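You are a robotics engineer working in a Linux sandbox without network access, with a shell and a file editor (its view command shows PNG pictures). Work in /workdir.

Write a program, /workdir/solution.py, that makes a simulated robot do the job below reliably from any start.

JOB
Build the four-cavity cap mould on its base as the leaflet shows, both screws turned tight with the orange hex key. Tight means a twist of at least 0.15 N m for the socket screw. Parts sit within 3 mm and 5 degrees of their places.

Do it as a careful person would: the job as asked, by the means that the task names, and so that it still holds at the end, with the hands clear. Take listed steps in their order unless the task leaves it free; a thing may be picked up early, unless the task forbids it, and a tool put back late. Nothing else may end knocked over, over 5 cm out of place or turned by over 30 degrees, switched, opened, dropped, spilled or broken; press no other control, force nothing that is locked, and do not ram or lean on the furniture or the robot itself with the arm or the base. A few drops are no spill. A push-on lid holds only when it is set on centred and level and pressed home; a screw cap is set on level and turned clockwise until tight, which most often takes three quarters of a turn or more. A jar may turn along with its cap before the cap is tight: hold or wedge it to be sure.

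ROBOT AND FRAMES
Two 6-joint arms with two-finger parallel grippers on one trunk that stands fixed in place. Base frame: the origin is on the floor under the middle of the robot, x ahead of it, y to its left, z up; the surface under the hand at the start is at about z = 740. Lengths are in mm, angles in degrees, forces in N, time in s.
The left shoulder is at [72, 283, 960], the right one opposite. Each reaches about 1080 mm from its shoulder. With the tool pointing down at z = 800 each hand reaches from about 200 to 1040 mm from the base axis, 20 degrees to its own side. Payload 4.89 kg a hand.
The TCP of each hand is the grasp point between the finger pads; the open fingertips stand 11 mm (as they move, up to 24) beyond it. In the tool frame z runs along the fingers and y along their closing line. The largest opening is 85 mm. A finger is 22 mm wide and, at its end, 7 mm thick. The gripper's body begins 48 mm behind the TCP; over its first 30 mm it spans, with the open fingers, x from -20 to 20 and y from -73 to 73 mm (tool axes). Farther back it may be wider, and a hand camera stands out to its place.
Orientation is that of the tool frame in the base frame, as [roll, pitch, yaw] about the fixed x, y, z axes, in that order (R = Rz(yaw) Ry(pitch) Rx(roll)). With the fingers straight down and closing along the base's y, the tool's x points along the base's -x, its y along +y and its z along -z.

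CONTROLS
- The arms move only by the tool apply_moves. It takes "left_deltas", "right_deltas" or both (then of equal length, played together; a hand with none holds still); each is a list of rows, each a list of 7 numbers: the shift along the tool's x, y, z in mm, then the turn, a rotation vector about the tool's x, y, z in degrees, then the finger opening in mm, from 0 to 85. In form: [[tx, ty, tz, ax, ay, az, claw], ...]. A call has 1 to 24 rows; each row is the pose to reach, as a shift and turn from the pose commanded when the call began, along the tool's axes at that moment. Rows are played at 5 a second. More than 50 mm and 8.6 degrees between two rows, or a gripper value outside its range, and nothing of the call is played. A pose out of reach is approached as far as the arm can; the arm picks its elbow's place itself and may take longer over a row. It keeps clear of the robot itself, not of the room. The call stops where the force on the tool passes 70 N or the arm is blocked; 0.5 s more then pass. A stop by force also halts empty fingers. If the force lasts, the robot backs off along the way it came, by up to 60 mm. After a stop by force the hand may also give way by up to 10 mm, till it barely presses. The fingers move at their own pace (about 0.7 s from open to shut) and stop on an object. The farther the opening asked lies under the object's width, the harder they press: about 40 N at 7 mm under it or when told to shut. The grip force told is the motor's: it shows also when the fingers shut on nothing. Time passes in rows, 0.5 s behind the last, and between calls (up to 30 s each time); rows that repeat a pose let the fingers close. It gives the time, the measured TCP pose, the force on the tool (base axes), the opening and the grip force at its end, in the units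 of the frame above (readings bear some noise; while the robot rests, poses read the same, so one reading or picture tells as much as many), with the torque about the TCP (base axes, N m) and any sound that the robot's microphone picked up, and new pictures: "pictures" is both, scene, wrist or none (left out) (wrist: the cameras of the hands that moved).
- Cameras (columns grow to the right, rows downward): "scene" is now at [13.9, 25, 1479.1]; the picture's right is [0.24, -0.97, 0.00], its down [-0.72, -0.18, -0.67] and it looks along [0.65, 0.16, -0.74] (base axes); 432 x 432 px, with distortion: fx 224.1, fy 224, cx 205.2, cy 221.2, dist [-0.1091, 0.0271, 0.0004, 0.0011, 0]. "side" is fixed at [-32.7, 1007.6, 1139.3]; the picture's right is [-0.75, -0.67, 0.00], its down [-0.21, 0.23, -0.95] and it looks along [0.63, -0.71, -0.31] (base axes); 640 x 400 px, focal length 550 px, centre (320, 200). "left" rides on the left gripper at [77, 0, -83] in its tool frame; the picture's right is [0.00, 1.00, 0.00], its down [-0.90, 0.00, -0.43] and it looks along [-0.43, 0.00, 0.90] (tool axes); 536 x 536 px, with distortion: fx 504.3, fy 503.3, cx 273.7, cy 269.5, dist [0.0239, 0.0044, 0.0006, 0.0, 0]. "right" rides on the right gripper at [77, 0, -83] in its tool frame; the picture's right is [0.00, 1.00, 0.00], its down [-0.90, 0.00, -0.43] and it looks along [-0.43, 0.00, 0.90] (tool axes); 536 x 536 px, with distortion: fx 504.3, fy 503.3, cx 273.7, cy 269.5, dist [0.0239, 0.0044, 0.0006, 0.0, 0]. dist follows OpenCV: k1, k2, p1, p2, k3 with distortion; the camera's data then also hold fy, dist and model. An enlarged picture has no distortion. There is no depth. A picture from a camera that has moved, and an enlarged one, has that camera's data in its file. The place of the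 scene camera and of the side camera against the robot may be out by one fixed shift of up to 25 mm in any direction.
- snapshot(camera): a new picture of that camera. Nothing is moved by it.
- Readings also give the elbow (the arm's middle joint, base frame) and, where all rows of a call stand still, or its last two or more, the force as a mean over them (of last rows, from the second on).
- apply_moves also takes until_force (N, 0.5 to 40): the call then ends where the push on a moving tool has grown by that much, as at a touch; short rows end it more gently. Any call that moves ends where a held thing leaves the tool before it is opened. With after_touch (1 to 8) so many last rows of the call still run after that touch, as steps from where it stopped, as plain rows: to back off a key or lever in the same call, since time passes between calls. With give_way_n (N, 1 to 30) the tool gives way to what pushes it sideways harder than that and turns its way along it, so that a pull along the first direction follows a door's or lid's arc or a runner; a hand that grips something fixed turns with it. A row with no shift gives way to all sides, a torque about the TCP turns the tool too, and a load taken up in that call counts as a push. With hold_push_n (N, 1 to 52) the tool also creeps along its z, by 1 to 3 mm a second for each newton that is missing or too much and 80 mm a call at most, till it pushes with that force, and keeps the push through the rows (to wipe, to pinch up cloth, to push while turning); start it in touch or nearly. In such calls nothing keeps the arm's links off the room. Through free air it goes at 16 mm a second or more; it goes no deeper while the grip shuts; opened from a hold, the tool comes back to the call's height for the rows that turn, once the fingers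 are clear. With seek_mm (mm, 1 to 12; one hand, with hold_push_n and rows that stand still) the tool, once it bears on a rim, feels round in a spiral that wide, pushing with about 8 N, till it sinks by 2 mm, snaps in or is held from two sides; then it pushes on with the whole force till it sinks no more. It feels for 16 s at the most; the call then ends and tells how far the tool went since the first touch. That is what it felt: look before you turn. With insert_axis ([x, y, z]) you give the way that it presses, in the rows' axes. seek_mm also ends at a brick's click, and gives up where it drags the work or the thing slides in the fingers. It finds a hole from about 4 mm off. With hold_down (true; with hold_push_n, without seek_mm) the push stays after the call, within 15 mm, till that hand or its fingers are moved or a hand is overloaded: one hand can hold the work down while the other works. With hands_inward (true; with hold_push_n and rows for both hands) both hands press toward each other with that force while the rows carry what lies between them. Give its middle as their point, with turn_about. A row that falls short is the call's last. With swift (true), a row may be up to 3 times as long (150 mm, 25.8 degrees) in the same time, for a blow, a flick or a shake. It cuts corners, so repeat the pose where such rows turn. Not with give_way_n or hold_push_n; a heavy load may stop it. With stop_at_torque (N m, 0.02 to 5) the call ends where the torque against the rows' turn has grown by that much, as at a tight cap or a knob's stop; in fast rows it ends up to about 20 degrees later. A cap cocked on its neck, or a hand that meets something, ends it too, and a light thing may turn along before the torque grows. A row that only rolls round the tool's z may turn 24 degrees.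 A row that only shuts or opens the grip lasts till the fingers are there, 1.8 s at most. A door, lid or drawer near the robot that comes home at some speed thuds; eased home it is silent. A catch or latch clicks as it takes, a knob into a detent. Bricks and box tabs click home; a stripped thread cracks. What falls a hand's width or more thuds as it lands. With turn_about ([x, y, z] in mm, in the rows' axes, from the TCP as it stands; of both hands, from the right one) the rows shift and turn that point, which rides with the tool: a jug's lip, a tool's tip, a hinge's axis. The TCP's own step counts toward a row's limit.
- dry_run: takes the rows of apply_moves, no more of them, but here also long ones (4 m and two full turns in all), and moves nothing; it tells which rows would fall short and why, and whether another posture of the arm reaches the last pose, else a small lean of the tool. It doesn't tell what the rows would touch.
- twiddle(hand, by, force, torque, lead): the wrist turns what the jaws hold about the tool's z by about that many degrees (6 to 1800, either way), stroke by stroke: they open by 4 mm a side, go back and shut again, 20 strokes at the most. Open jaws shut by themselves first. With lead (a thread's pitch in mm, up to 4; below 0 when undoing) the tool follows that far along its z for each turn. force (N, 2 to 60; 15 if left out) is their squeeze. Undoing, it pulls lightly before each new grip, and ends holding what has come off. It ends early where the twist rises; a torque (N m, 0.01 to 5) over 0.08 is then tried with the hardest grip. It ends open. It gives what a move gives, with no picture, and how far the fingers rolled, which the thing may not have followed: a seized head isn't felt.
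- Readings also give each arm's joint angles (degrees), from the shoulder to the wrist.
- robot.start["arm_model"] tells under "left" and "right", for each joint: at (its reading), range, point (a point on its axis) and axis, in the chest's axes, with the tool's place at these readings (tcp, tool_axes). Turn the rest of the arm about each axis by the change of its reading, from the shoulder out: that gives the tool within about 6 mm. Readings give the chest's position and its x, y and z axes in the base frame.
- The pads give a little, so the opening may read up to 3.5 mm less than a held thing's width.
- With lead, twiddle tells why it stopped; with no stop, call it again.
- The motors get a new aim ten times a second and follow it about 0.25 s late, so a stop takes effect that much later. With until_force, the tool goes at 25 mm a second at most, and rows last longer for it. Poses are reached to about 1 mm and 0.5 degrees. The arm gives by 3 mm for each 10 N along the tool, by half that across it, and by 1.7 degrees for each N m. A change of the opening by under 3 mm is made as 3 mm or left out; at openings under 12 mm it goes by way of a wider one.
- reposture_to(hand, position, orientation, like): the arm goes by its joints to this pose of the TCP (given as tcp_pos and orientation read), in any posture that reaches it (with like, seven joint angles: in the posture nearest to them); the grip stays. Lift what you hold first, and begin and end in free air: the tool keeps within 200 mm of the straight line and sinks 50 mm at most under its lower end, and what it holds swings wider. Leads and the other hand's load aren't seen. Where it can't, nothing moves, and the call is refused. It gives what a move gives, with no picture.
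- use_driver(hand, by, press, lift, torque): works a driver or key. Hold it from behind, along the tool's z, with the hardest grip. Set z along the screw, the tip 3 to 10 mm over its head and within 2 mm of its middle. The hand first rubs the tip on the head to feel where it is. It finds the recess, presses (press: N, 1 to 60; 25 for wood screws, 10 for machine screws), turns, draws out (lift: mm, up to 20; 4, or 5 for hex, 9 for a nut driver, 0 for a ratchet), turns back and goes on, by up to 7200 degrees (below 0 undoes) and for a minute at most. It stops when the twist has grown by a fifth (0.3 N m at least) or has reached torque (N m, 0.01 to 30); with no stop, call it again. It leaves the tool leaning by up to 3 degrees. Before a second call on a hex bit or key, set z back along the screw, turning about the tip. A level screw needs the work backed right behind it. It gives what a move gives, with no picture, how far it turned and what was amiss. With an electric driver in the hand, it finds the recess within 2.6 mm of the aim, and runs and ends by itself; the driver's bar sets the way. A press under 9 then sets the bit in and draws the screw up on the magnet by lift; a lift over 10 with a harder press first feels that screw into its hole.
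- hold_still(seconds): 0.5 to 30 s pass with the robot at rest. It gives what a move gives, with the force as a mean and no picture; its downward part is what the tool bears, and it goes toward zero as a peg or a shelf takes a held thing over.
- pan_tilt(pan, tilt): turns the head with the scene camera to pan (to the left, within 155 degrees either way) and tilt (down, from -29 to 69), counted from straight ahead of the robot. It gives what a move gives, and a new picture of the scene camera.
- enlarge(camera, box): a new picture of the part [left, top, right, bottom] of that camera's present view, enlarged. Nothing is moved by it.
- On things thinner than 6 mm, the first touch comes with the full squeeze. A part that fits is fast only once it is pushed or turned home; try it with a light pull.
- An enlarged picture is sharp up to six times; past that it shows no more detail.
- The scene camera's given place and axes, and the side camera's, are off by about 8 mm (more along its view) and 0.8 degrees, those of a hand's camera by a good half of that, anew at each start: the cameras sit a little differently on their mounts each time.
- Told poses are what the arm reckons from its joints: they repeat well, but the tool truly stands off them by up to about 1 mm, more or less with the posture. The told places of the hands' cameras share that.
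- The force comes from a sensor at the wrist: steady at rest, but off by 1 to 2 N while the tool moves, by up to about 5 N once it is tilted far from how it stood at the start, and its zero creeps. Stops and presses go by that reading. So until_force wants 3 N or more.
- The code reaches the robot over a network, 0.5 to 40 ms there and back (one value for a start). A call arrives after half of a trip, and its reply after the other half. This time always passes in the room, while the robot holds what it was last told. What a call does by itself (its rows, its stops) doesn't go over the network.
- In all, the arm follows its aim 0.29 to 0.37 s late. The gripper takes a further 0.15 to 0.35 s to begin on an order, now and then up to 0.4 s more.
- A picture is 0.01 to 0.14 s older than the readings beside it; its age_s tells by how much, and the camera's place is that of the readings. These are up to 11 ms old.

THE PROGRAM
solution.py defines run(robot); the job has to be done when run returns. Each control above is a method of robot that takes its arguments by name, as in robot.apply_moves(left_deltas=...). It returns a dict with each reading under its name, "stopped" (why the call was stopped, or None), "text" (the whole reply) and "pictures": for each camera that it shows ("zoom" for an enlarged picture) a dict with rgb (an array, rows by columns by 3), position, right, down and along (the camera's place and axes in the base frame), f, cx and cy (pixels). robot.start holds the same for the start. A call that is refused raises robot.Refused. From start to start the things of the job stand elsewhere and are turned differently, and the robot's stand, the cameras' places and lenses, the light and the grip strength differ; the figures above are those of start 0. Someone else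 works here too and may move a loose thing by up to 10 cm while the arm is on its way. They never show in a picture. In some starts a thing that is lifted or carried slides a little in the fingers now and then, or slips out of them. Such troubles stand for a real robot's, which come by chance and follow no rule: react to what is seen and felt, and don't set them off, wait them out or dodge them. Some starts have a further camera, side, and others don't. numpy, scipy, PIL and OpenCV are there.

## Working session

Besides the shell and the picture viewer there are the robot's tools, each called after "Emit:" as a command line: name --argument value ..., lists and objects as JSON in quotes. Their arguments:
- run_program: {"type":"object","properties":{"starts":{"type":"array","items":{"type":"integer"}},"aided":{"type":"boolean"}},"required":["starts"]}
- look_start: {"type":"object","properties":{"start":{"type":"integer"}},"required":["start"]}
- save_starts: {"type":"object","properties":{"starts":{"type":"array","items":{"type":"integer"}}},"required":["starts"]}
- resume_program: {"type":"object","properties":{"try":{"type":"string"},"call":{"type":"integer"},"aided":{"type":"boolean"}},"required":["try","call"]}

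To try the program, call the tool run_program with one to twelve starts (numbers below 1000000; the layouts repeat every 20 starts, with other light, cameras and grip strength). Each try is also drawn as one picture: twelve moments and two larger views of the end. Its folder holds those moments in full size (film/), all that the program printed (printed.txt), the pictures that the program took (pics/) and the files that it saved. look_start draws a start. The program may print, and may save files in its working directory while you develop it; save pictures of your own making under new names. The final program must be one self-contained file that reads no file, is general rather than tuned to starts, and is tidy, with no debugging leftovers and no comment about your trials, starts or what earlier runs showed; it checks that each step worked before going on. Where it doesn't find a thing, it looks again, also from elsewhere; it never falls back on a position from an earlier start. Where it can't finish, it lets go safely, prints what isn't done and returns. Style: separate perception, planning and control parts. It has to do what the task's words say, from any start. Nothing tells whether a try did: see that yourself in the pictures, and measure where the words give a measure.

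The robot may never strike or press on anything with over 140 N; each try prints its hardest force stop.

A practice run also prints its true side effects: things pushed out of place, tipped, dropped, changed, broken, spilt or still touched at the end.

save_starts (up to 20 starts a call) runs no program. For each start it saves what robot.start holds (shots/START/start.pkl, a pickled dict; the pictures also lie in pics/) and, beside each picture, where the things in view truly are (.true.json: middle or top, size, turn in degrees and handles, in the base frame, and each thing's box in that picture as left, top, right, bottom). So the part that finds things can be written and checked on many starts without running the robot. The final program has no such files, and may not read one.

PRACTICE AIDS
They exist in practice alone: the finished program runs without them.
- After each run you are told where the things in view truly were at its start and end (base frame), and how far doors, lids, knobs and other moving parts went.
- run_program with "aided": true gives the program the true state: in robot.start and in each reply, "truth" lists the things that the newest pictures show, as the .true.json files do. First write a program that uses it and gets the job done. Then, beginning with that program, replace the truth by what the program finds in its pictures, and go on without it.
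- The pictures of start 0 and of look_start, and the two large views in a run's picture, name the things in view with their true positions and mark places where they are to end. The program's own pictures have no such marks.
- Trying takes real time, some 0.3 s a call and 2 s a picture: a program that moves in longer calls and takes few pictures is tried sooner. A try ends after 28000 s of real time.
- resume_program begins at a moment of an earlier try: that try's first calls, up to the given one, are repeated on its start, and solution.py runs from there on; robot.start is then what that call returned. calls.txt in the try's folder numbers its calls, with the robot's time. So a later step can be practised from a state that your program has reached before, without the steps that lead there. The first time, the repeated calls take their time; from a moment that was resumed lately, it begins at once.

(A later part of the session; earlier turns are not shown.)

```bash
cd /workdir && cat src/40_planning.py
```

```text
# ======================================================================================
# Planning
# ======================================================================================

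TABLE_LEVEL = 740.0  # until it is measured
ROW_SHIFT, ROW_TURN = 42.0, 8.0  # the longest step between two poses of a path
MOST_LEAN = 68.0  # of a hand that grips or lets go
SHOVE = 45.0  # how far a thing is pushed when no hand can get round it
STROKE = 300.0  # of the key; its flats then stand as before
JOINT_RANGES = np.array([[-170, 170], [-95, 112], [-180, 180], [12, 164], [-66, 273], [-170, 170], [-175, 175]])


class Mishap(Exception):
    """A step did not work out."""


@dataclass(frozen=True)
class Posture:
    """One arm with its wrist folded one way. Flipped, it reaches nearer to its own axis."""

    side: str
    flipped: bool = False

    @property
    def outward(self):
        return 1.0 if self.side == "left" else -1.0

    @property
    def root(self):
        return np.array([60.0, 420.0 * self.outward, 960.0])

    def wrist(self, tool):
        """The azimuth of the arm's plane and the end of the forearm."""
        centre = apply(tool, [0, 0, -242.0])
        spread = max(length((centre - self.root)[:2]), 134.0)
        azimuth = bearing(centre - self.root) + self.outward * np.degrees(np.arcsin(134.0 / spread))
        link = unit(np.cross(tool[:3, 2], turn(z=azimuth)[:3, 1])) * (-1 if self.flipped else 1)
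        return azimuth, link, centre - 100.0 * link

    def housings(self, tool):
        """The middles of the two wrist joints next to the forearm."""
        azimuth, _, forearm_end = self.wrist(tool)
        return forearm_end, forearm_end + 127.0 * self.outward * turn(z=azimuth)[:3, 1]

    def joints(self, tool):
        azimuth, link, forearm_end = self.wrist(tool)
        ahead, across = turn(z=azimuth)[:3, :2].T
        x, z = (forearm_end - self.root) @ ahead, (forearm_end - self.root)[2]
        elbow = np.arccos(np.clip((x * x + z * z - 425**2 - 392**2) / (2 * 425 * 392), -1, 1))
        shoulder = np.arctan2(x, z) - np.arctan2(392 * np.sin(elbow), 425 + 392 * np.cos(elbow))
        pitch = np.degrees(shoulder + elbow + np.arctan2(link[2], link @ ahead))
        yaw = np.degrees(np.arccos(self.outward * tool[:3, 2] @ across)) * (-1 if self.flipped else 1)
        roll = self.outward * bearing(-link @ tool[:3, :2])
        return np.array([-self.outward * azimuth, np.degrees(shoulder), 0.0, np.degrees(elbow),
                         wrap(pitch - 104) + 104, wrap(180 - yaw), roll])

    def own_links(self, tool):
        """The parts of the arm that its hand could run into, each as a rod: start, end, radius."""
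        frame = turn(z=self.wrist(tool)[0])
        shoulder = self.root - 138 * self.outward * frame[:3, 1]
        upper_arm = (frame @ turn(y=self.joints(tool)[1]))[:3, 2]
        return [(self.root - 160 * UP, self.root + 20 * UP, 76), (self.root, shoulder, 70),
                (shoulder, shoulder + 400 * upper_arm, 76)]

    def slack(self, tool):
        """How many degrees the joint nearest to its end has left; below 0 the pose is out of reach."""
        joints = self.joints(tool)
        return min((joints - JOINT_RANGES[:, 0]).min(), (JOINT_RANGES[:, 1] - joints).min())

    def heading_for(self, position, roll):
        """The heading at which the last joint reads roll, the tool pointing down."""
        return self.wrist(tool_down(position, 0))[0] + self.outward * roll + (180 if self.flipped else 0)

    def above(self, pose):
        return tool_down(pose[:3, 3] + 30 * UP, self.heading_for(pose[:3, 3], 0.0))

    def around(self, radius, azimuth, height, roll=0.0):
        """A pose so far from the arm's axis and so many degrees to its own side."""
        position = [*(self.root + radius * turn(z=self.outward * azimuth)[:3, 0])[:2], height]
        return tool_down(position, self.heading_for(position, roll))

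    def sweep(self, start, goal):
        """A path round the arm's axis, the hand turning the way that its last joint allows."""
        ends = []
        for tool in (start, goal):
            lean, heading = lean_and_heading(tool)
            offset = tool[:3, 3] - self.root
            usual = self.wrist(tool)[0] + self.outward * self.joints(tool)[6] + (180 if self.flipped else 0)
            ends.append([length(offset[:2]), bearing(offset), offset[2], usual + wrap(heading - usual), *lean])
        change = np.abs(np.subtract(*ends))
        arc = np.radians(change[1]) * max(ends[0][0], ends[1][0])
        rows = int(1 + max(length([change[0], arc, change[2]]) / ROW_SHIFT, (change[3] + length(change[4:])) / ROW_TURN))
        return [shift(*self.root + apply(turn(z=angle), [radius, 0, z])) @ turn(*lean) @ tool_down([0, 0, 0], heading)
                for radius, angle, z, heading, *lean in np.linspace(*ends, rows + 1)]


POSTURES = {Posture("left"): 0.0, Posture("right"): 1.5, Posture("left", True): 12.0, Posture("right", True): 13.0}


def straight(start, goal, row_shift=ROW_SHIFT):
    """The poses after the start on the straight way to the goal."""
    step = step_of(inverse(start) @ goal)
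    rows = int(1 + max(length(step[:3]) / row_shift, length(step[3:]) / ROW_TURN))
    return [start @ motion(step * share) for share in np.arange(1, rows + 1) / rows]


class Hand:
    """The room that a hand takes up, with what it holds: balls in the tool frame."""

    def __init__(self, posture, opening, held, wall):
        self.posture = posture
        self.fixtures = [Thing(PARKED_ARM, shift(195, -400 * posture.outward, 960)), ROBOT_SHELF, wall]
        sections = np.concatenate([finger_sections(opening, side) for side in (-1, 1)], axis=1)
        points = [sections.reshape(-1, 3), ((sections[1:] + sections[:-1]) / 2).reshape(-1, 3)]
        if held:
            points.append(held.skin[::3])
        points = np.vstack(points)
        self.balls = np.vstack([np.c_[points, np.zeros(len(points))], HAND_BODY])
        self.radii = np.r_[self.balls[:, 3], 60, 60]

    def centres(self, tools):
        return np.array([np.vstack([apply(tool, self.balls[:, :3]), *self.posture.housings(tool)]) for tool in tools])

    def room(self, tools, things, horizon=30.0):
        """The least gap to the things over all these poses of the tool."""
        centres = self.centres(tools)
        return min([horizon] + [(thing.distance(centres, horizon + 60) - self.radii).min() for thing in things])

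    def lowest(self, tools):
        return (self.centres(tools)[..., 2] - self.radii).min()

    def can_work(self, tool, table):
        """Whether the hand is upright enough to grip or let go at this pose, and stays above the table."""
        upright = angle_between(tool[:3, 2], -UP) < MOST_LEAN and abs(tool[2, 1]) < 0.8
        return upright and self.lowest([tool]) > table + 0.5

    def slack(self, tools):
        """The least slack of the joints; each 2 mm of room from the robot and the wall count as a degree."""
        gaps = [(distance_to_segment(centres, start, end) - self.radii).min() - radius
                for tool, centres in zip(tools, self.centres(tools)) for start, end, radius in self.posture.own_links(tool)]
        return min(self.room(tools, self.fixtures, 60) / 2, min(gaps) / 2, *map(self.posture.slack, tools))


@dataclass(eq=False)
class Hold(Thing):
    """A thing between the fingers, its pose in the tool frame."""

    width: float

    def spanned_by(self, opening):
        return -3.2 < opening - self.width < 1.8


@dataclass
class Grasp:
    posture: Posture
    hold: Hold
    spin: float  # of the hand about the thing's own axis
    opening: float
    cost: float

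    def tool(self, pose, height=0.0):
        """The tool with its fingers round a thing at this pose, or backed off from there by a height."""
        tool = pose @ turn(z=self.spin) @ inverse(self.hold.pose)
        way = pose[:3, 2] if Thing(self.hold.shape, pose).upright else unit(UP - tool[2, 1] * tool[:3, 1])
        return shift(*height * way) @ tool


def hold_by(shape, tips, width):
    """The hold for a pose of the fingertips in the thing's frame."""
    return Hold(shape, inverse(tips @ shift(z=-fingertips(width))), width)


def usual_holds(shape):
    """The holds by which an upright thing is worked with: the plain one, then those for tight corners."""
    if shape.round:
        variants = [(0, 0), (4, 0), (-4, 0), (0, 12), (0, -12), (0, 24), (0, -24)]
    elif shape is KEY:  # leaning a little, so that the camera sees the tip past the handle
        variants = [(0, -8), (-6, -5), (-12, -3)]
    else:
        variants = [(0, 0), (15, 0), (-15, 0)]
    return [hold_by(shape, shift(offset, 0, shape.grip_level + 0.19 * abs(tilt)) @ turn(y=180 + tilt), shape.grip_width)
            for offset, tilt in variants]


def leaning_holds(thing, leans, camera_sides, spot):
    """Holds across a spot of a thing's axis, the hand leaning toward the thing's top; deep ones first."""
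    shape = thing.shape
    yaw, width = (90, KEY_HANDLE.height) if shape is KEY else (0, shape.grip_width)
    holds = [hold_by(shape, level(spot, yaw) @ turn(y=180 + thing.tilt - lean) @ shift(-5 * np.sign(lean), 0, depth)
                     @ turn(z=side), width)
             for depth, lean, side in product((11, 7, 4, 2), leans, camera_sides) if depth < 0.6 * shape.height]
    return [hold for hold in holds if PALM.distance(hold.skin).min() > 2]


def righting_holds(thing):
    """The holds that bring a thing a step nearer to being used. Leaning now saves leaning later."""
    if thing.upright:
        return usual_holds(thing.shape)
    if thing.shape is KEY:
        return leaning_holds(thing, (55, 50, 62), [180], KEY_HEAD)
    return leaning_holds(thing, (32, 42, 29), [0], thing.shape.waist)


def makeshift_holds(thing):
    """Holds that do for lifting a thing out of an awkward place."""
    shape, middle = thing.shape, thing.shape.bounds.mean(0)
    if shape is KEY:
        return leaning_holds(thing, (0, 32, -32), (0, 180), KEY_HEAD) + [
            hold_by(KEY, shift(*KEY_HEAD) @ shift(x) @ turn(x=90) @ turn(z=side) @ shift(z=depth), 20.0)
            for depth, x, side in product((7, 2), (-19, 19), (0, 180))]
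    if not shape.round:
        return [hold_by(shape, shift(x, 0, shape.height - depth) @ turn(y=180), shape.grip_width)
                for x, depth in product((0, 20, -20, 40, -40), (10, 6))]
    by_ends = [hold_by(shape, shift(*middle) @ turn(y=270) @ turn(z=side) @ shift(offset, 0, depth), shape.height)
               for depth, offset, side in product((9, 4), (0, 7, -7), (90, -90))]
    spots = [shape.waist, middle, shape.height * UP - shape.waist * (shape is PILLAR)]
    return members(leaning_holds(thing, (0, 18, -18, -35), (0, 180), spot) for spot in spots) + by_ends


def stances(shape):
    """The poses in which a thing may be let go on the table, the best first. A flat ring tips over by itself."""
    standing = [shape.resting(turn(y=tilt)) for tilt in ((0, 30, 48) if shape in (RING, LOCATOR) else (0,))]
    lying = [raised(shape.resting(turn(x=tilt)), height) for tilt, height in ((87, 0), (87, 7), (87, 14), (180, 4))]
    return standing * (shape is not KEY) + lying * (shape not in PLATES)


def view_pose(target, heading, tilt, distance):
    """The tool pose from which the hand's camera has the target in the middle of its picture."""
    tool = tool_down([0, 0, 0], heading, tilt)
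    return shift(*np.subtract(target, apply(tool @ CAMERA, [0, 0, distance]))) @ tool


def calibration_poses(hand, target, things):
    """Close views of a target from all round, the hand upright and leaning by turns."""
    poses = []
    for roll, tilt in ((135, 22), (67, 0), (0, 22), (-67, 0), (-135, 22)):
        heading = hand.posture.heading_for(target, roll)
        trials = [view_pose(target, heading, tilt, distance) for distance in range(190, 400, 30)]
        poses += [tool for tool in trials if hand.slack([tool]) > 4 and hand.room([tool], things, 40) >= 40][:1]
    return poses


def poses_around(hand, target, things, distance, floor):
    """Views of a target from four sides, as slanting and as near as the room above a floor allows."""
    poses = []
    for roll in (135, 45, -45, -135):
        trials = (view_pose(target, hand.posture.heading_for(target, roll), tilt, distance + more)
                  for tilt in (-5, 10, 50, 30) for more in (0, 40, 90, 150))
        poses += islice((tool for tool in trials if hand.lowest([tool]) > floor and hand.slack([tool]) > 5
                         and hand.room([tool], things, 35) >= 35), 1)
    return poses


def lookout(hand, above, things):
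    """A pose beside the one above a seat, from which the camera sees past a small held part."""
    tool = above @ shift(x=-20)
    while hand.room([tool], things) < 12:
        tool = raised(tool, 10)
    return tool


def pin_lookout(hand, above, target, things):
    """The pose nearest to the one above a seat from which the camera sees a target beside a held plate."""
    tools = []
    for depth, aside, row in product((140, 170, 210, 260), (-0.43, 0.43), (-0.3, -0.1, 0.05)):
        tools.append(shift(*target - apply(above @ CAMERA, depth * np.array([aside, row, 1]))) @ above)
    return min(tools, key=lambda tool: length((tool - above)[:3, 3])
               + 1000 * (hand.room([tool], things) < 22 or hand.slack([tool]) < 2))


def aims_around(pose, radius):
    """A pose, and then six more to try if that one misses."""
    return [pose] + [pose @ shift(*radius * turn(z=angle)[:3, 0]) for angle in (0, 180, 120, 300, 240, 60)]


def stroke_start(posture, spot):
    """An upright key at a spot, turned as far back as the hand has to be before a stroke."""
    return level(spot, posture.heading_for(spot, STROKE / 2 * posture.outward))


def can_stroke(hand, head):
    start, grip = stroke_start(hand.posture, head), inverse(usual_holds(KEY)[0].pose)
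    tools = [start @ level(height * UP, -angle) @ grip for angle in np.linspace(0, STROKE, 11) for height in (0, 30)]
    return hand.slack(tools) > 1


def key_before(spot, hold, height):
    """The pose of an upright key, its tip so high, at which the camera sees the tip against a spot."""
    ray = spot[:3, :3] @ apply(inverse(hold), CAMERA[:3, 3])
    return shift(*ray * height / ray[2]) @ spot


def survey_poses(side, table, round_number):
    """High views of one half of the table; each further round looks from between the earlier ones."""
    spots = ([(620, -60), (330, -60), (360, -320), (620, -320)] if side == "right"
             else [(360, 620), (620, 600), (620, 260), (330, 260)])
    dx, dy, heading = [(0, 0, 0), (60, -110, 30), (90, 110, -30)][round_number % 3]
    return [view_pose([x + dx, y + dy, table], heading, 12 if x > 500 else 25, 515) for x, y in spots]


class Bench:
    """What is known of the table and of the things on it, and the ways of a hand among them."""

    def __init__(self):
        self.table = TABLE_LEVEL
        self.groups, self.lost = [], whole_kit()  # what a hand holds is in neither
        self.mould, self.holder = [next(group for group in self.lost if group[0].shape is shape)
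                                   for shape in (BASE, HOLDER)]
        self.bare = np.zeros((0, 2))  # spots of the table with bare wood all around
        self.extent = np.array([[0, -1000], [1100, 1000]])  # of the table; until it is seen, all within reach
        self.seated = {}  # the thing that was put in each seat
        self.laid = []  # the spots where a thing could not be set down upright
        self.refused = []  # (posture, goal) of the moves of this step that came to nothing

    @property
    def things(self):
        return members(self.groups)

    def hand(self, posture, opening=WIDE_OPEN, held=None):
        return Hand(posture, opening, held, Thing(WALL, shift(x=self.extent[1, 0])))

    def loose(self, shape):
        return [thing for thing in self.things if thing.shape is shape and thing not in self.mould]

    def besides(self, *things):
        return [other for other in self.things if other not in things]

    def group_of(self, thing):
        return next(group for group in self.groups if thing in group)

    def take(self, thing):
        self.group_of(thing).remove(thing)
        self.groups = [group for group in self.groups if group]

    def add(self, thing, group):
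        group.append(thing)
        if group not in self.groups:
            self.groups.append(group)

    def lose(self, group):
        if group in self.groups:
            self.groups.remove(group)
            self.lost.append(group)

    def mislay(self, thing):
        self.take(thing)
        self.lost.append([thing])

    def lose_vanished(self, views):
        """Gives up the things that are no longer in their places. A core is safe only under its plate."""
        for group in list(self.groups):
            if group[0].shape is not LEAFLET and vanished(views, group[0], self.besides(group[0])):
                self.lose(group)
        if self.mould in self.groups and self.top_plate().shape is BASE:
            for core in self.mould[1:]:
                if vanished(views, core, self.besides(core)):
                    self.mislay(core)

    def discover(self, views, groups):
        found = discover(views, groups, self.table, self.things)
        self.groups, self.lost = self.groups + found, [group for group in self.lost if group not in found]

    def recover(self, group, thing):
        """Enters a lost part where it was found. What seems to stand on the table is taken to do just that."""
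        if thing.shape is PILLAR and thing.tilt > 90:
            thing = thing.overturned()
        foot, axis = thing.pose[:3, 3], thing.pose[:3, 2]
        if thing.tilt < (5 if thing.shape.round else 1) and foot[2] < self.table + 2.5:
            thing.pose = level([*foot[:2], self.table], bearing(thing.pose[:2, 0]))
        elif thing.shape.round:
            thing.pose = level(foot, bearing(axis)) @ turn(y=thing.tilt)
        self.lost.remove(group)
        self.groups.append([thing])

    @property
    def headroom(self):
        """The level above which the hand is clear of whatever stands where it is not known to."""
        return self.table + max([65] + [thing.shape.height + 50 for thing in members(self.lost)])

    def top_plate(self):
        return [thing for thing in self.mould if not thing.shape.round][-1]

    def pins(self):
        """The two outermost parts that the next plate goes over."""
        pins = sorted((thing for thing in self.mould if thing.shape in (CORE, PILLAR)),
                      key=lambda thing: thing.top @ self.mould[0].pose[:3, 0])
        return pins[0], pins[-1]

    def vacated(self):
        return [seat for seat, thing in self.seated.items() if thing not in self.mould]

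    def seat_pose(self, seat):
        if seat.shape.round:
            pose = self.top_plate().pose @ shift(x=seat.x)
            return level([*pose[:2, 3], self.table + seat.level], bearing(pose[:2, 0]))
        first, last = self.pins()
        along = last.top - first.top if first.shape is PILLAR else self.mould[0].pose[:3, 0]
        return level([*(first.top + last.top)[:2] / 2, self.table + seat.level], bearing(along))

    def tight_head(self, screw):
        """The top of a screw once it is tight."""
        base = self.mould[0].pose
        holes = [base @ shift(x, 0, BASE.height + RETAINER.height + SCREW_HEAD) for x in SCREW_XS]
        return min(holes, key=lambda hole: apart(hole, screw.pose))[:3, 3]

    def ledge(self, screw):
        """A spot on the bare top of the base, beside a screw."""
        return self.tight_head(screw) + self.mould[0].pose[:3, :3] @ [0, 42, -RETAINER.height - SCREW_HEAD]

    def set_level(self, table):
        move_things(self.things, shift(z=table - self.table))
        self.table = table

    def map_wood(self, views):
        plan = Plan(views, self.table, 5.0)
        _, patches = cv2.connectedComponents(cv2.erode(np.uint8(plan.share(WOOD) > 0.4), np.ones((3, 3))))
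        top = patches == np.bincount(patches[patches > 0]).argmax()
        reach = 5.0 * cv2.distanceTransform(np.uint8(top), cv2.DIST_L2, 5)
        self.bare = plan.points[::6, ::6, :2][reach[::6, ::6] > 30]
        self.extent = np.array([plan.points[top].min(0), plan.points[top].max(0)])[:, :2]

    def in_the_open(self, points):
        """Which points lie over the table, short of its back rail and not behind the leaflet."""
        inside = ((points[..., :2] > self.extent[0]) & (points[..., :2] < self.extent[1] - [25, 0])).all(-1)
        for leaflet in self.loose(LEAFLET):
            local = apply(inverse(leaflet.pose), points)
            inside &= (np.abs(local[..., 0]) > LEAFLET.bounds[1, 0] + 15) | (local[..., 1] < 10)
        return inside

    def free_places(self, thing, near):
        """The thing at spots of the table with room for it and the fingers, the nearest untried ones first."""
        spots = sorted(self.bare[self.bare[:, 0] > 270], key=lambda spot: (
            sum(length(spot - earlier) < 50 for earlier in self.laid[-3:]), length(spot - near[:2])))
        for spot, yaw in product(spots, [0] if thing.shape.round and abs(thing.tilt - 90) > 89 else range(0, 360, 24)):
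            place = Thing(thing.shape, level([*spot, self.table], yaw) @ thing.pose)
            points = place.skin[::4]
            if (length(points[:, None, :2] - self.bare).min(1).max() < 45
                    and all(other.distance(points, 22).min() >= 22 for other in self.things)):
                yield place

    def resting_place(self, posture, held, near, takers):
        """Where and how to set a held part down, upright if the hold allows, for one of the takers."""
        hand = self.hand(posture, min(held.width + 16, WIDE_OPEN))
        for resting in (Thing(held.shape, stance) for stance in stances(held.shape)):
            tools = (level([*near[:2], self.table]) @ resting.pose @ turn(z=spin) @ inverse(held.pose)
                     for spin in held.shape.spins)
            if not any(hand.can_work(tool, self.table) for tool in tools):
                continue
            for thing in islice(self.free_places(resting, near), 900):
                settled = thing if not 1 < thing.tilt < 60 else Thing(held.shape, level([*thing.middle[:2], self.table]))
                placings = self.grasps(posture, thing, [held])
                if placings and any(self.grasps(taker, settled, righting_holds(settled)) for taker in takers):
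                    return thing.pose, placings[0]
        raise Mishap(f"there is no free spot for the {held.shape.name}")

    def route(self, hand, start, goal):
        """Up, across well above the table and clear of all things, and down; None if there is no way."""
        least_slack = min(2.0, hand.slack([start]) - 0.5)
        for height in min(start[2, 3], goal[2, 3]) + np.arange(0, 400, 15):
            across = hand.posture.sweep(*[raised(tool, max(0, height - tool[2, 3])) for tool in (start, goal)])
            if (hand.lowest(across) >= self.headroom
                    and hand.room(across, self.things) >= 22 and hand.slack(across) > least_slack):
                up = straight(start, across[0]) if height > start[2, 3] else []
                down = straight(across[-1], goal) if height > goal[2, 3] else []
                return up + across[1:] + down
        return None

    def grasps(self, posture, thing, holds, roll=0.0, ignored=()):
        """The ways for this arm to have its fingers round a thing, coming from above; the best first."""
        others = [other for other in self.besides(*ignored)
                  if other.shape is not thing.shape or length(other.middle - thing.middle) > 8]
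        found = []
        for rank, (hold, gap) in enumerate([*product(holds, (16, 8)), *product(holds, [4])]):
            opening = min(hold.width + gap, WIDE_OPEN)
            hand = self.hand(posture, opening)
            for spin in thing.shape.spins:
                grasp = Grasp(posture, hold, spin, opening, POSTURES[posture] + rank / 2)
                tool = grasp.tool(thing.pose)
                if abs(posture.joints(tool)[6]) > 163 or not hand.can_work(tool, self.table):
                    continue
                slack = hand.slack([tool, raised(tool, 100 if posture.flipped else max(100, self.table + 195 - tool[2, 3]))])
                room = slack > 1.5 and hand.room([grasp.tool(thing.pose, height) for height in (0, 15, 35, 60, 90)], others)
                failures = sum(2 + tool[:3, 0] @ goal[:3, 0] for by, goal in self.refused
                               if by == posture and apart(tool, goal) < 90)
                if room > 0.8 and failures < 7:
                    eye = apply(tool, CAMERA[:3, 3])
                    hidden = not (unhidden(thing.top[None], eye + 60 * UP, others).all()
                                  and unhidden(thing.skin[::20], eye, hand.fixtures).all())
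                    grasp.cost += (20 / room + 15 / slack + 20 * hidden + 20 * abs(tool[2, 1]) + 7 * failures
                                   + abs(posture.joints(tool)[6] - roll) / 100)
                    found.append(grasp)
            if any(grasp.cost < POSTURES[posture] + rank / 2 + 5 for grasp in found):
                break
        return sorted(found, key=lambda grasp: grasp.cost)

    def shoves(self, thing):
        """The ways for shut fingers to push a hemmed-in thing clear, the best first: posture, start, end."""
        others, reaches, skin, pushes = self.besides(thing), np.linspace(0, SHOVE, 6), thing.skin, []
        for angle in range(0, 360, 15):
            frame = level([*thing.middle[:2], 0], angle)
            swept, local = skin + np.outer(reaches, frame[:3, 0])[:, None], apply(inverse(frame), skin)
            gaps = np.min([other.distance(swept, 30).min(1) for other in others], axis=0)
            if gaps.min() < max(-4.0, min(gaps[0], 0.0) - 2.0) or not self.in_the_open(apply(frame, [SHOVE + 40, 0, 0])):
                continue
            for share, height in product(np.linspace(-1, 1, 11), (thing.middle[2] - 2, skin[:, 2].max() - 5)):
                aside = share * np.ptp(local[:, 1]) / 2
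                met = local[np.abs(local[:, 1] - aside) < 13]
                if len(met):
                    back = (met[:, 0] - 0.35 * np.maximum(met[:, 2] - height, 0)).min() - 10
                    start = frame @ tool_down([back, aside, height + fingertips(0)], 90)
                    pushes.append((15 * abs(share) - gaps.mean(), start, frame[:3, 0]))
        for (_, start, way), posture, spin in product(sorted(pushes, key=lambda push: push[0]), POSTURES, (0, 180)):
            hand, tool = self.hand(posture, 0.0), start @ turn(z=spin)
            down = [raised(tool, rise) for rise in (100, 40, 15, 0)]
            along = [shift(*reach * way) @ tool for reach in reaches]
            if hand.room(down + along, others) > 0.8 and hand.room(down, [thing]) > 0.8 and hand.slack(down + along) > 3:
                yield posture, tool, along[-1]
```

```bash
cd /workdir && cat src/10_geometry.py src/25_hand.py; sed -n 1,200p src/30_perception.py
```

```text
"""Builds the four-cavity cap mould on its base, in the order of the leaflet.

Parts of this file: geometry, the kit, perception, planning, control, skills, the job.
Lengths are in mm and angles in degrees; a pose is a 4 x 4 matrix in the base frame.
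"""
from contextlib import suppress
from copy import copy
from dataclasses import dataclass
from functools import cached_property, lru_cache, partial
from itertools import islice, permutations, product

import cv2
import numpy as np
from numpy.lib.stride_tricks import sliding_window_view
from scipy.optimize import least_squares
from scipy.spatial.transform import Rotation

# ======================================================================================
# Geometry
# ======================================================================================

UP = np.array([0.0, 0.0, 1.0])


def shift(x=0.0, y=0.0, z=0.0):
    pose = np.eye(4)
    pose[:3, 3] = x, y, z
    return pose


def turn(x=0.0, y=0.0, z=0.0):
    """The pose turned by a rotation vector."""
    pose = np.eye(4)
    pose[:3, :3] = cv2.Rodrigues(np.radians([x, y, z]))[0]
    return pose


def motion(step):
    """The pose for six numbers: a shift and a rotation vector."""
    return shift(*step[:3]) @ turn(*step[3:])


def turn_of(pose):
    return Rotation.from_matrix(pose[:3, :3]).as_rotvec(degrees=True)


def step_of(pose):
    return np.r_[pose[:3, 3], turn_of(pose)]


def inverse(pose):
    return np.linalg.inv(pose)


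def apply(pose, points):
    return np.asarray(points, float) @ pose[:3, :3].T + pose[:3, 3]


def length(vectors):
    return np.linalg.norm(vectors, axis=-1)


def unit(vectors):
    return vectors / np.maximum(length(vectors), 1e-9)[..., None]


def wrap(angle):
    return (angle + 180.0) % 360.0 - 180.0


def bearing(vector):
    return np.degrees(np.arctan2(vector[1], vector[0]))


def angle_between(a, b):
    return np.degrees(np.arctan2(length(np.cross(a, b)), a @ b))


def swing(a, b):
    """The shortest rotation vector that takes direction a to direction b."""
    return unit(np.cross(a, b)) * angle_between(a, b)


def distance_to_segment(points, start, end):
    along = np.clip((points - start) @ (end - start) / length(end - start) ** 2, 0, 1)
    return length(points - start - along[..., None] * (end - start))


def level(position, yaw=0.0):
    return shift(*position) @ turn(z=yaw)


def raised(pose, height):
    return shift(z=height) @ pose


def tool_down(position, heading, tilt=0.0):
    """Fingers down, camera looking toward heading; a tilt of 25 makes it look straight down."""
    return level(position, heading) @ turn(y=180.0 + tilt)


def lean_and_heading(tool):
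    """Splits a tool's orientation into its lean (a rotation vector) and its heading."""
    lean = swing(-UP, tool[:3, 2])
    return lean, bearing(-(turn(*-lean) @ tool)[:3, 0])


def apart(a, b):
    """The level distance between two poses."""
    return length(a[:2, 3] - b[:2, 3])


# ======================================================================================
# The hand
# ======================================================================================

WIDE_OPEN = 85.0
HAND_BODY = [[80, 0, -98, 28], [25, 0, -93, 20], [-25, 0, -93, 20], [-45, 0, -108, 26],  # balls: x, y, z, radius
             [0, -10, -110, 38], [0, 10, -110, 38], [0, 0, -150, 45], [0, 0, -195, 42], [0, 0, -242, 42]]
PALM = Block((40, 80, 100), shift(z=-98))
CAMERA = shift(77, 0, -83) @ turn(y=-25.5) @ turn(z=90)  # as designed, in the tool frame


def fingertips(opening):
    """How far the fingertips stand beyond the TCP."""
    return np.interp(opening, [25, 40, 56, 70, 85], [24.5, 22.6, 20, 17, 11])


def finger_sections(opening, side):
    """Cross-sections of one finger from its tip back, each as its corners in the tool frame."""
    tip, inner = fingertips(opening), opening / 2
    sections = [(tip, 11, inner + 7.5), (tip - 15, 11, inner + 12), (tip - 30, 11, inner + 18),
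                (tip - 48, 18, inner + 33), (-50, 20, 72), (-78, 20, 72)]
    return np.array([[[x, side * y, z] for x in (-half, 0, half) for y in (inner, outer)]
                     for z, half, outer in sections])


# ======================================================================================
# Perception
# ======================================================================================

# log(red / green) and log(blue / green) of each colour, less those of the table's wood.
TINTS = np.array([[0, 0], [-0.25, 0.41], [0.25, -0.55], [-1.05, 1.1], [1.5, 0.3]], np.float32)
FAINT_EDGE = 0.07  # the contrast at which an edge counts half


def sample(image, pixels, interpolation=cv2.INTER_LINEAR):
    grid = np.clip(pixels, -1, 4096).astype(np.float32).reshape(len(pixels), -1, 2)
    values = cv2.remap(image, grid, None, interpolation, borderMode=cv2.BORDER_REPLICATE)
    return values.reshape(pixels.shape[:-1] + image.shape[2:])


def tones(rgb, blur, floor):
    """Brightness, redness and blueness of each pixel, on a log scale."""
    red, green, blue = cv2.split(np.log(cv2.GaussianBlur(rgb.astype(np.float32), (0, 0), blur) + floor))
    return cv2.merge([green, red - green, blue - green])


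def told_pose(picture):
    pose = shift(*picture["position"])
    left, _, right = np.linalg.svd(np.c_[picture["right"], picture["down"], picture["along"]])
    pose[:3, :3] = left @ right
    return pose


class Camera:
    """A hand's camera: how it sits on its mount, and the tint in which it shows the table."""

    def __init__(self):
        self.mount, self.calibrated, self.wood = np.eye(4), False, None

    def learn_wood(self, views):
        tints = np.vstack([tones(view.rgb, 1.0, 6)[::4, ::4, 1:].reshape(-1, 2) for view in views])
        warmth = tints[:, 0] - tints[:, 1]
        self.wood = np.median(tints[(warmth > 0.35) & (warmth < 1.0)], axis=0)


class View:
    """One picture of a hand's camera."""

    def __init__(self, picture, camera, opening):
        self.rgb, self.camera, self.opening = np.asarray(picture["rgb"], np.uint8), camera, opening
        self.told = told_pose(picture)
        self.tool = self.told @ inverse(CAMERA)
        self.focal = np.array([picture["f"], picture.get("fy", picture["f"])])
        self.centre = np.array([picture["cx"], picture["cy"]]) - 0.5
        self.distortion = picture.get("dist", np.zeros(5))
        self.size = np.array(self.rgb.shape[1::-1])
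        self.heeded = np.ones(self.rgb.shape[:2], np.uint8)

    @property
    def pose(self):
        return self.told @ self.camera.mount

    @property
    def eye(self):
        return self.pose[:3, 3]

    def project(self, points):
        local = apply(inverse(self.pose), points)
        x, y = np.moveaxis(local[..., :2] / np.maximum(local[..., 2:], 1.0), -1, 0)
        k1, k2, p1, p2, k3 = self.distortion
        square = np.minimum(x * x + y * y, 1.0)
        gain = 1 + square * (k1 + square * (k2 + square * k3)) + 2 * (p1 * y + p2 * x)
        return np.stack([x * gain + p2 * square, y * gain + p1 * square], -1) * self.focal + self.centre

    def pixel_size(self, point):
        return max(apply(inverse(self.pose), point)[2], 50.0) / self.focal[0]

    def frames(self, points):
        pixels = self.project(points)
        return ((pixels > 3) & (pixels < self.size - 4)).all(-1)

    def on_level(self, pixel, height):
        """The point at this height that a pixel shows."""
        ray = self.pose[:3, :3] @ np.r_[(pixel - self.centre) / self.focal, 1]
        return self.eye + ray * (self.eye[2] - height) / max(-ray[2], 0.4)

    @property
    def beside_fingers(self):
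        mask = np.ones(self.rgb.shape[:2], np.uint8)
        margin = 3 if self.camera.calibrated else 40
        for side in (-1, 1):
            sections = self.project(apply(self.tool, finger_sections(self.opening, side)))
            for first, second in zip(sections, sections[1:]):
                hull = cv2.convexHull(np.vstack([first, second]).astype(np.int32))
                cv2.fillConvexPoly(mask, hull, 0)
                cv2.polylines(mask, [hull], True, 0, margin)
        return mask

    def shows(self, points):
        """Which points lie in the picture and not behind the fingers."""
        return self.frames(points) & (sample(self.beside_fingers, self.project(points), cv2.INTER_NEAREST) > 0)

    @cached_property
    def colours(self):
        tone = tones(self.rgb, 0.7, 6)
        labels = length(tone[:, :, None, 1:] - self.camera.wood - TINTS).argmin(-1).astype(np.uint8)
        brightness = tone[..., 0]
        usual = np.median(brightness[labels == WOOD] if np.mean(labels == WOOD) > 0.05 else brightness)
        labels[(labels <= STEEL) & (brightness < usual - 0.95)] = BLACK
        return labels

    def colours_at(self, points):
        return sample(self.colours, self.project(points), cv2.INTER_NEAREST)


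@lru_cache(maxsize=6)
def slopes(view, blur):
    """The picture's gradients, scaled so that a step reads as its contrast."""
    tone = tones(view.rgb, blur, 15) * np.float32([0.7, 1.2, 1.0])
    return [cv2.Sobel(tone, -1, dx, 1 - dx, scale=np.hypot(blur, 1.0) * 2.5 / 8) * view.heeded[..., None]
            for dx in (1, 0)]


def edge_contrast(view, pixels, normals, blur):
    """The squared contrast across and along an edge that is thought to run through these pixels."""
    by_x, by_y = (sample(image, pixels) for image in slopes(view, blur))
    nx, ny = normals[..., :1].astype(np.float32), normals[..., 1:].astype(np.float32)
    return ((by_x * nx + by_y * ny) ** 2).sum(-1), ((by_x * ny - by_y * nx) ** 2).sum(-1)


def edge_likeness(across, along):
    return across / (across + 6 * along + FAINT_EDGE**2)


def edge_pixels(view, edges):
    pixels = view.project(edges[:, 0])
    directions = unit(view.project(edges[:, 0] + 0.1 * edges[:, 1]) - pixels)
    return pixels, directions[:, ::-1] * [1, -1]


def carried(edges, move):
    return np.stack([apply(move, edges[:, 0]), edges[:, 1] @ move[:3, :3].T], axis=1)


def unhidden(points, eye, things):
    """Which points have none of the things between them and the eye."""
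    strides = np.minimum(0.6 * 1.25 ** np.arange(44), np.linspace(4, 9, 44))
    reaches = np.minimum(np.cumsum(strides), length(eye - points)[:, None])
    rays = points[:, None] + unit(eye - points)[:, None] * reaches[..., None]
    free = np.ones(len(points), bool)
    for thing in things:
        free[free] = (thing.distance(rays[free], 0.0) > -0.12).all(1)
    return free


def visible_edges(view, things, others=(), held=False):
    edges = np.vstack([carried(thing.shape.edges(apply(inverse(thing.pose), view.eye)), thing.pose)
                       for thing in things])
    edges = edges[view.frames(edges[:, 0]) if held else view.shows(edges[:, 0])]
    return edges[unhidden(edges[:, 0], view.eye, [*things, *others])]


def match_edges(view, edges, band):
    """For each model edge point: the nearest picture edge within a band, its normal, a weight."""
    pixels, normals = edge_pixels(view, edges)
    offsets = np.arange(-np.ceil(2 * band), np.ceil(2 * band) + 1) / 2
    across, along = edge_contrast(view, pixels[:, None] + offsets[:, None] * normals[:, None], normals[:, None], 0.8)
    before, here, after = across[:, :-2], across[:, 1:-1], across[:, 2:]
    merit = edge_likeness(here, along[:, 1:-1]) * ((here >= before) & (here > after))
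    best = np.arange(len(edges)), (merit * here**0.1 * np.exp(-((offsets[1:-1] / band) ** 2))).argmax(1)
    peak = (before[best] - after[best]) / np.minimum(before[best] - 2 * here[best] + after[best], -1e-9)
    found = offsets[1:-1][best[1]] + np.clip(peak, -1, 1) / 4
    return pixels + found[:, None] * normals, normals, merit[best] ** 2


@dataclass
class Fit:
    """A rigid move that lays the model on the picture, and the share of its edges found there."""

    move: np.ndarray
    support: float = 0.0
    count: int = 0


class Locator:
    """Finds things that stay together in some views, within a leeway about the axes of a pivot."""

    def __init__(self, views, things, pivot, leeway, others=(), held=False, grain=0.8):
        self.views, self.things, self.others, self.held = views, things, others, held
        self.pivot, self.leeway = pivot, np.array(leeway, float)
        self.pixel = np.mean([view.pixel_size(pivot[:3, 3]) for view in views])
        self.grain = max(grain, 1.5 * self.pixel, self.leeway[:3].max() / 9)

    def best(self):
        fits = [(self.refined(step), step) for step in [np.zeros(6), *self.likely_steps()]]
        return max(fits, key=lambda pair: pair[0].support - 0.01 * pair[1].any())[0]

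    def move(self, step):
        return self.pivot @ motion(step) @ inverse(self.pivot)

    def outlines(self, step):
        """Each view with the edges that it would show after a step, given as they lie before it."""
        things = moved(self.things, self.move(step))
        shown = {view: visible_edges(view, things, self.others, self.held) for view in self.views}
        return {view: carried(edges, inverse(self.move(step))) for view, edges in shown.items() if len(edges) >= 12}
```

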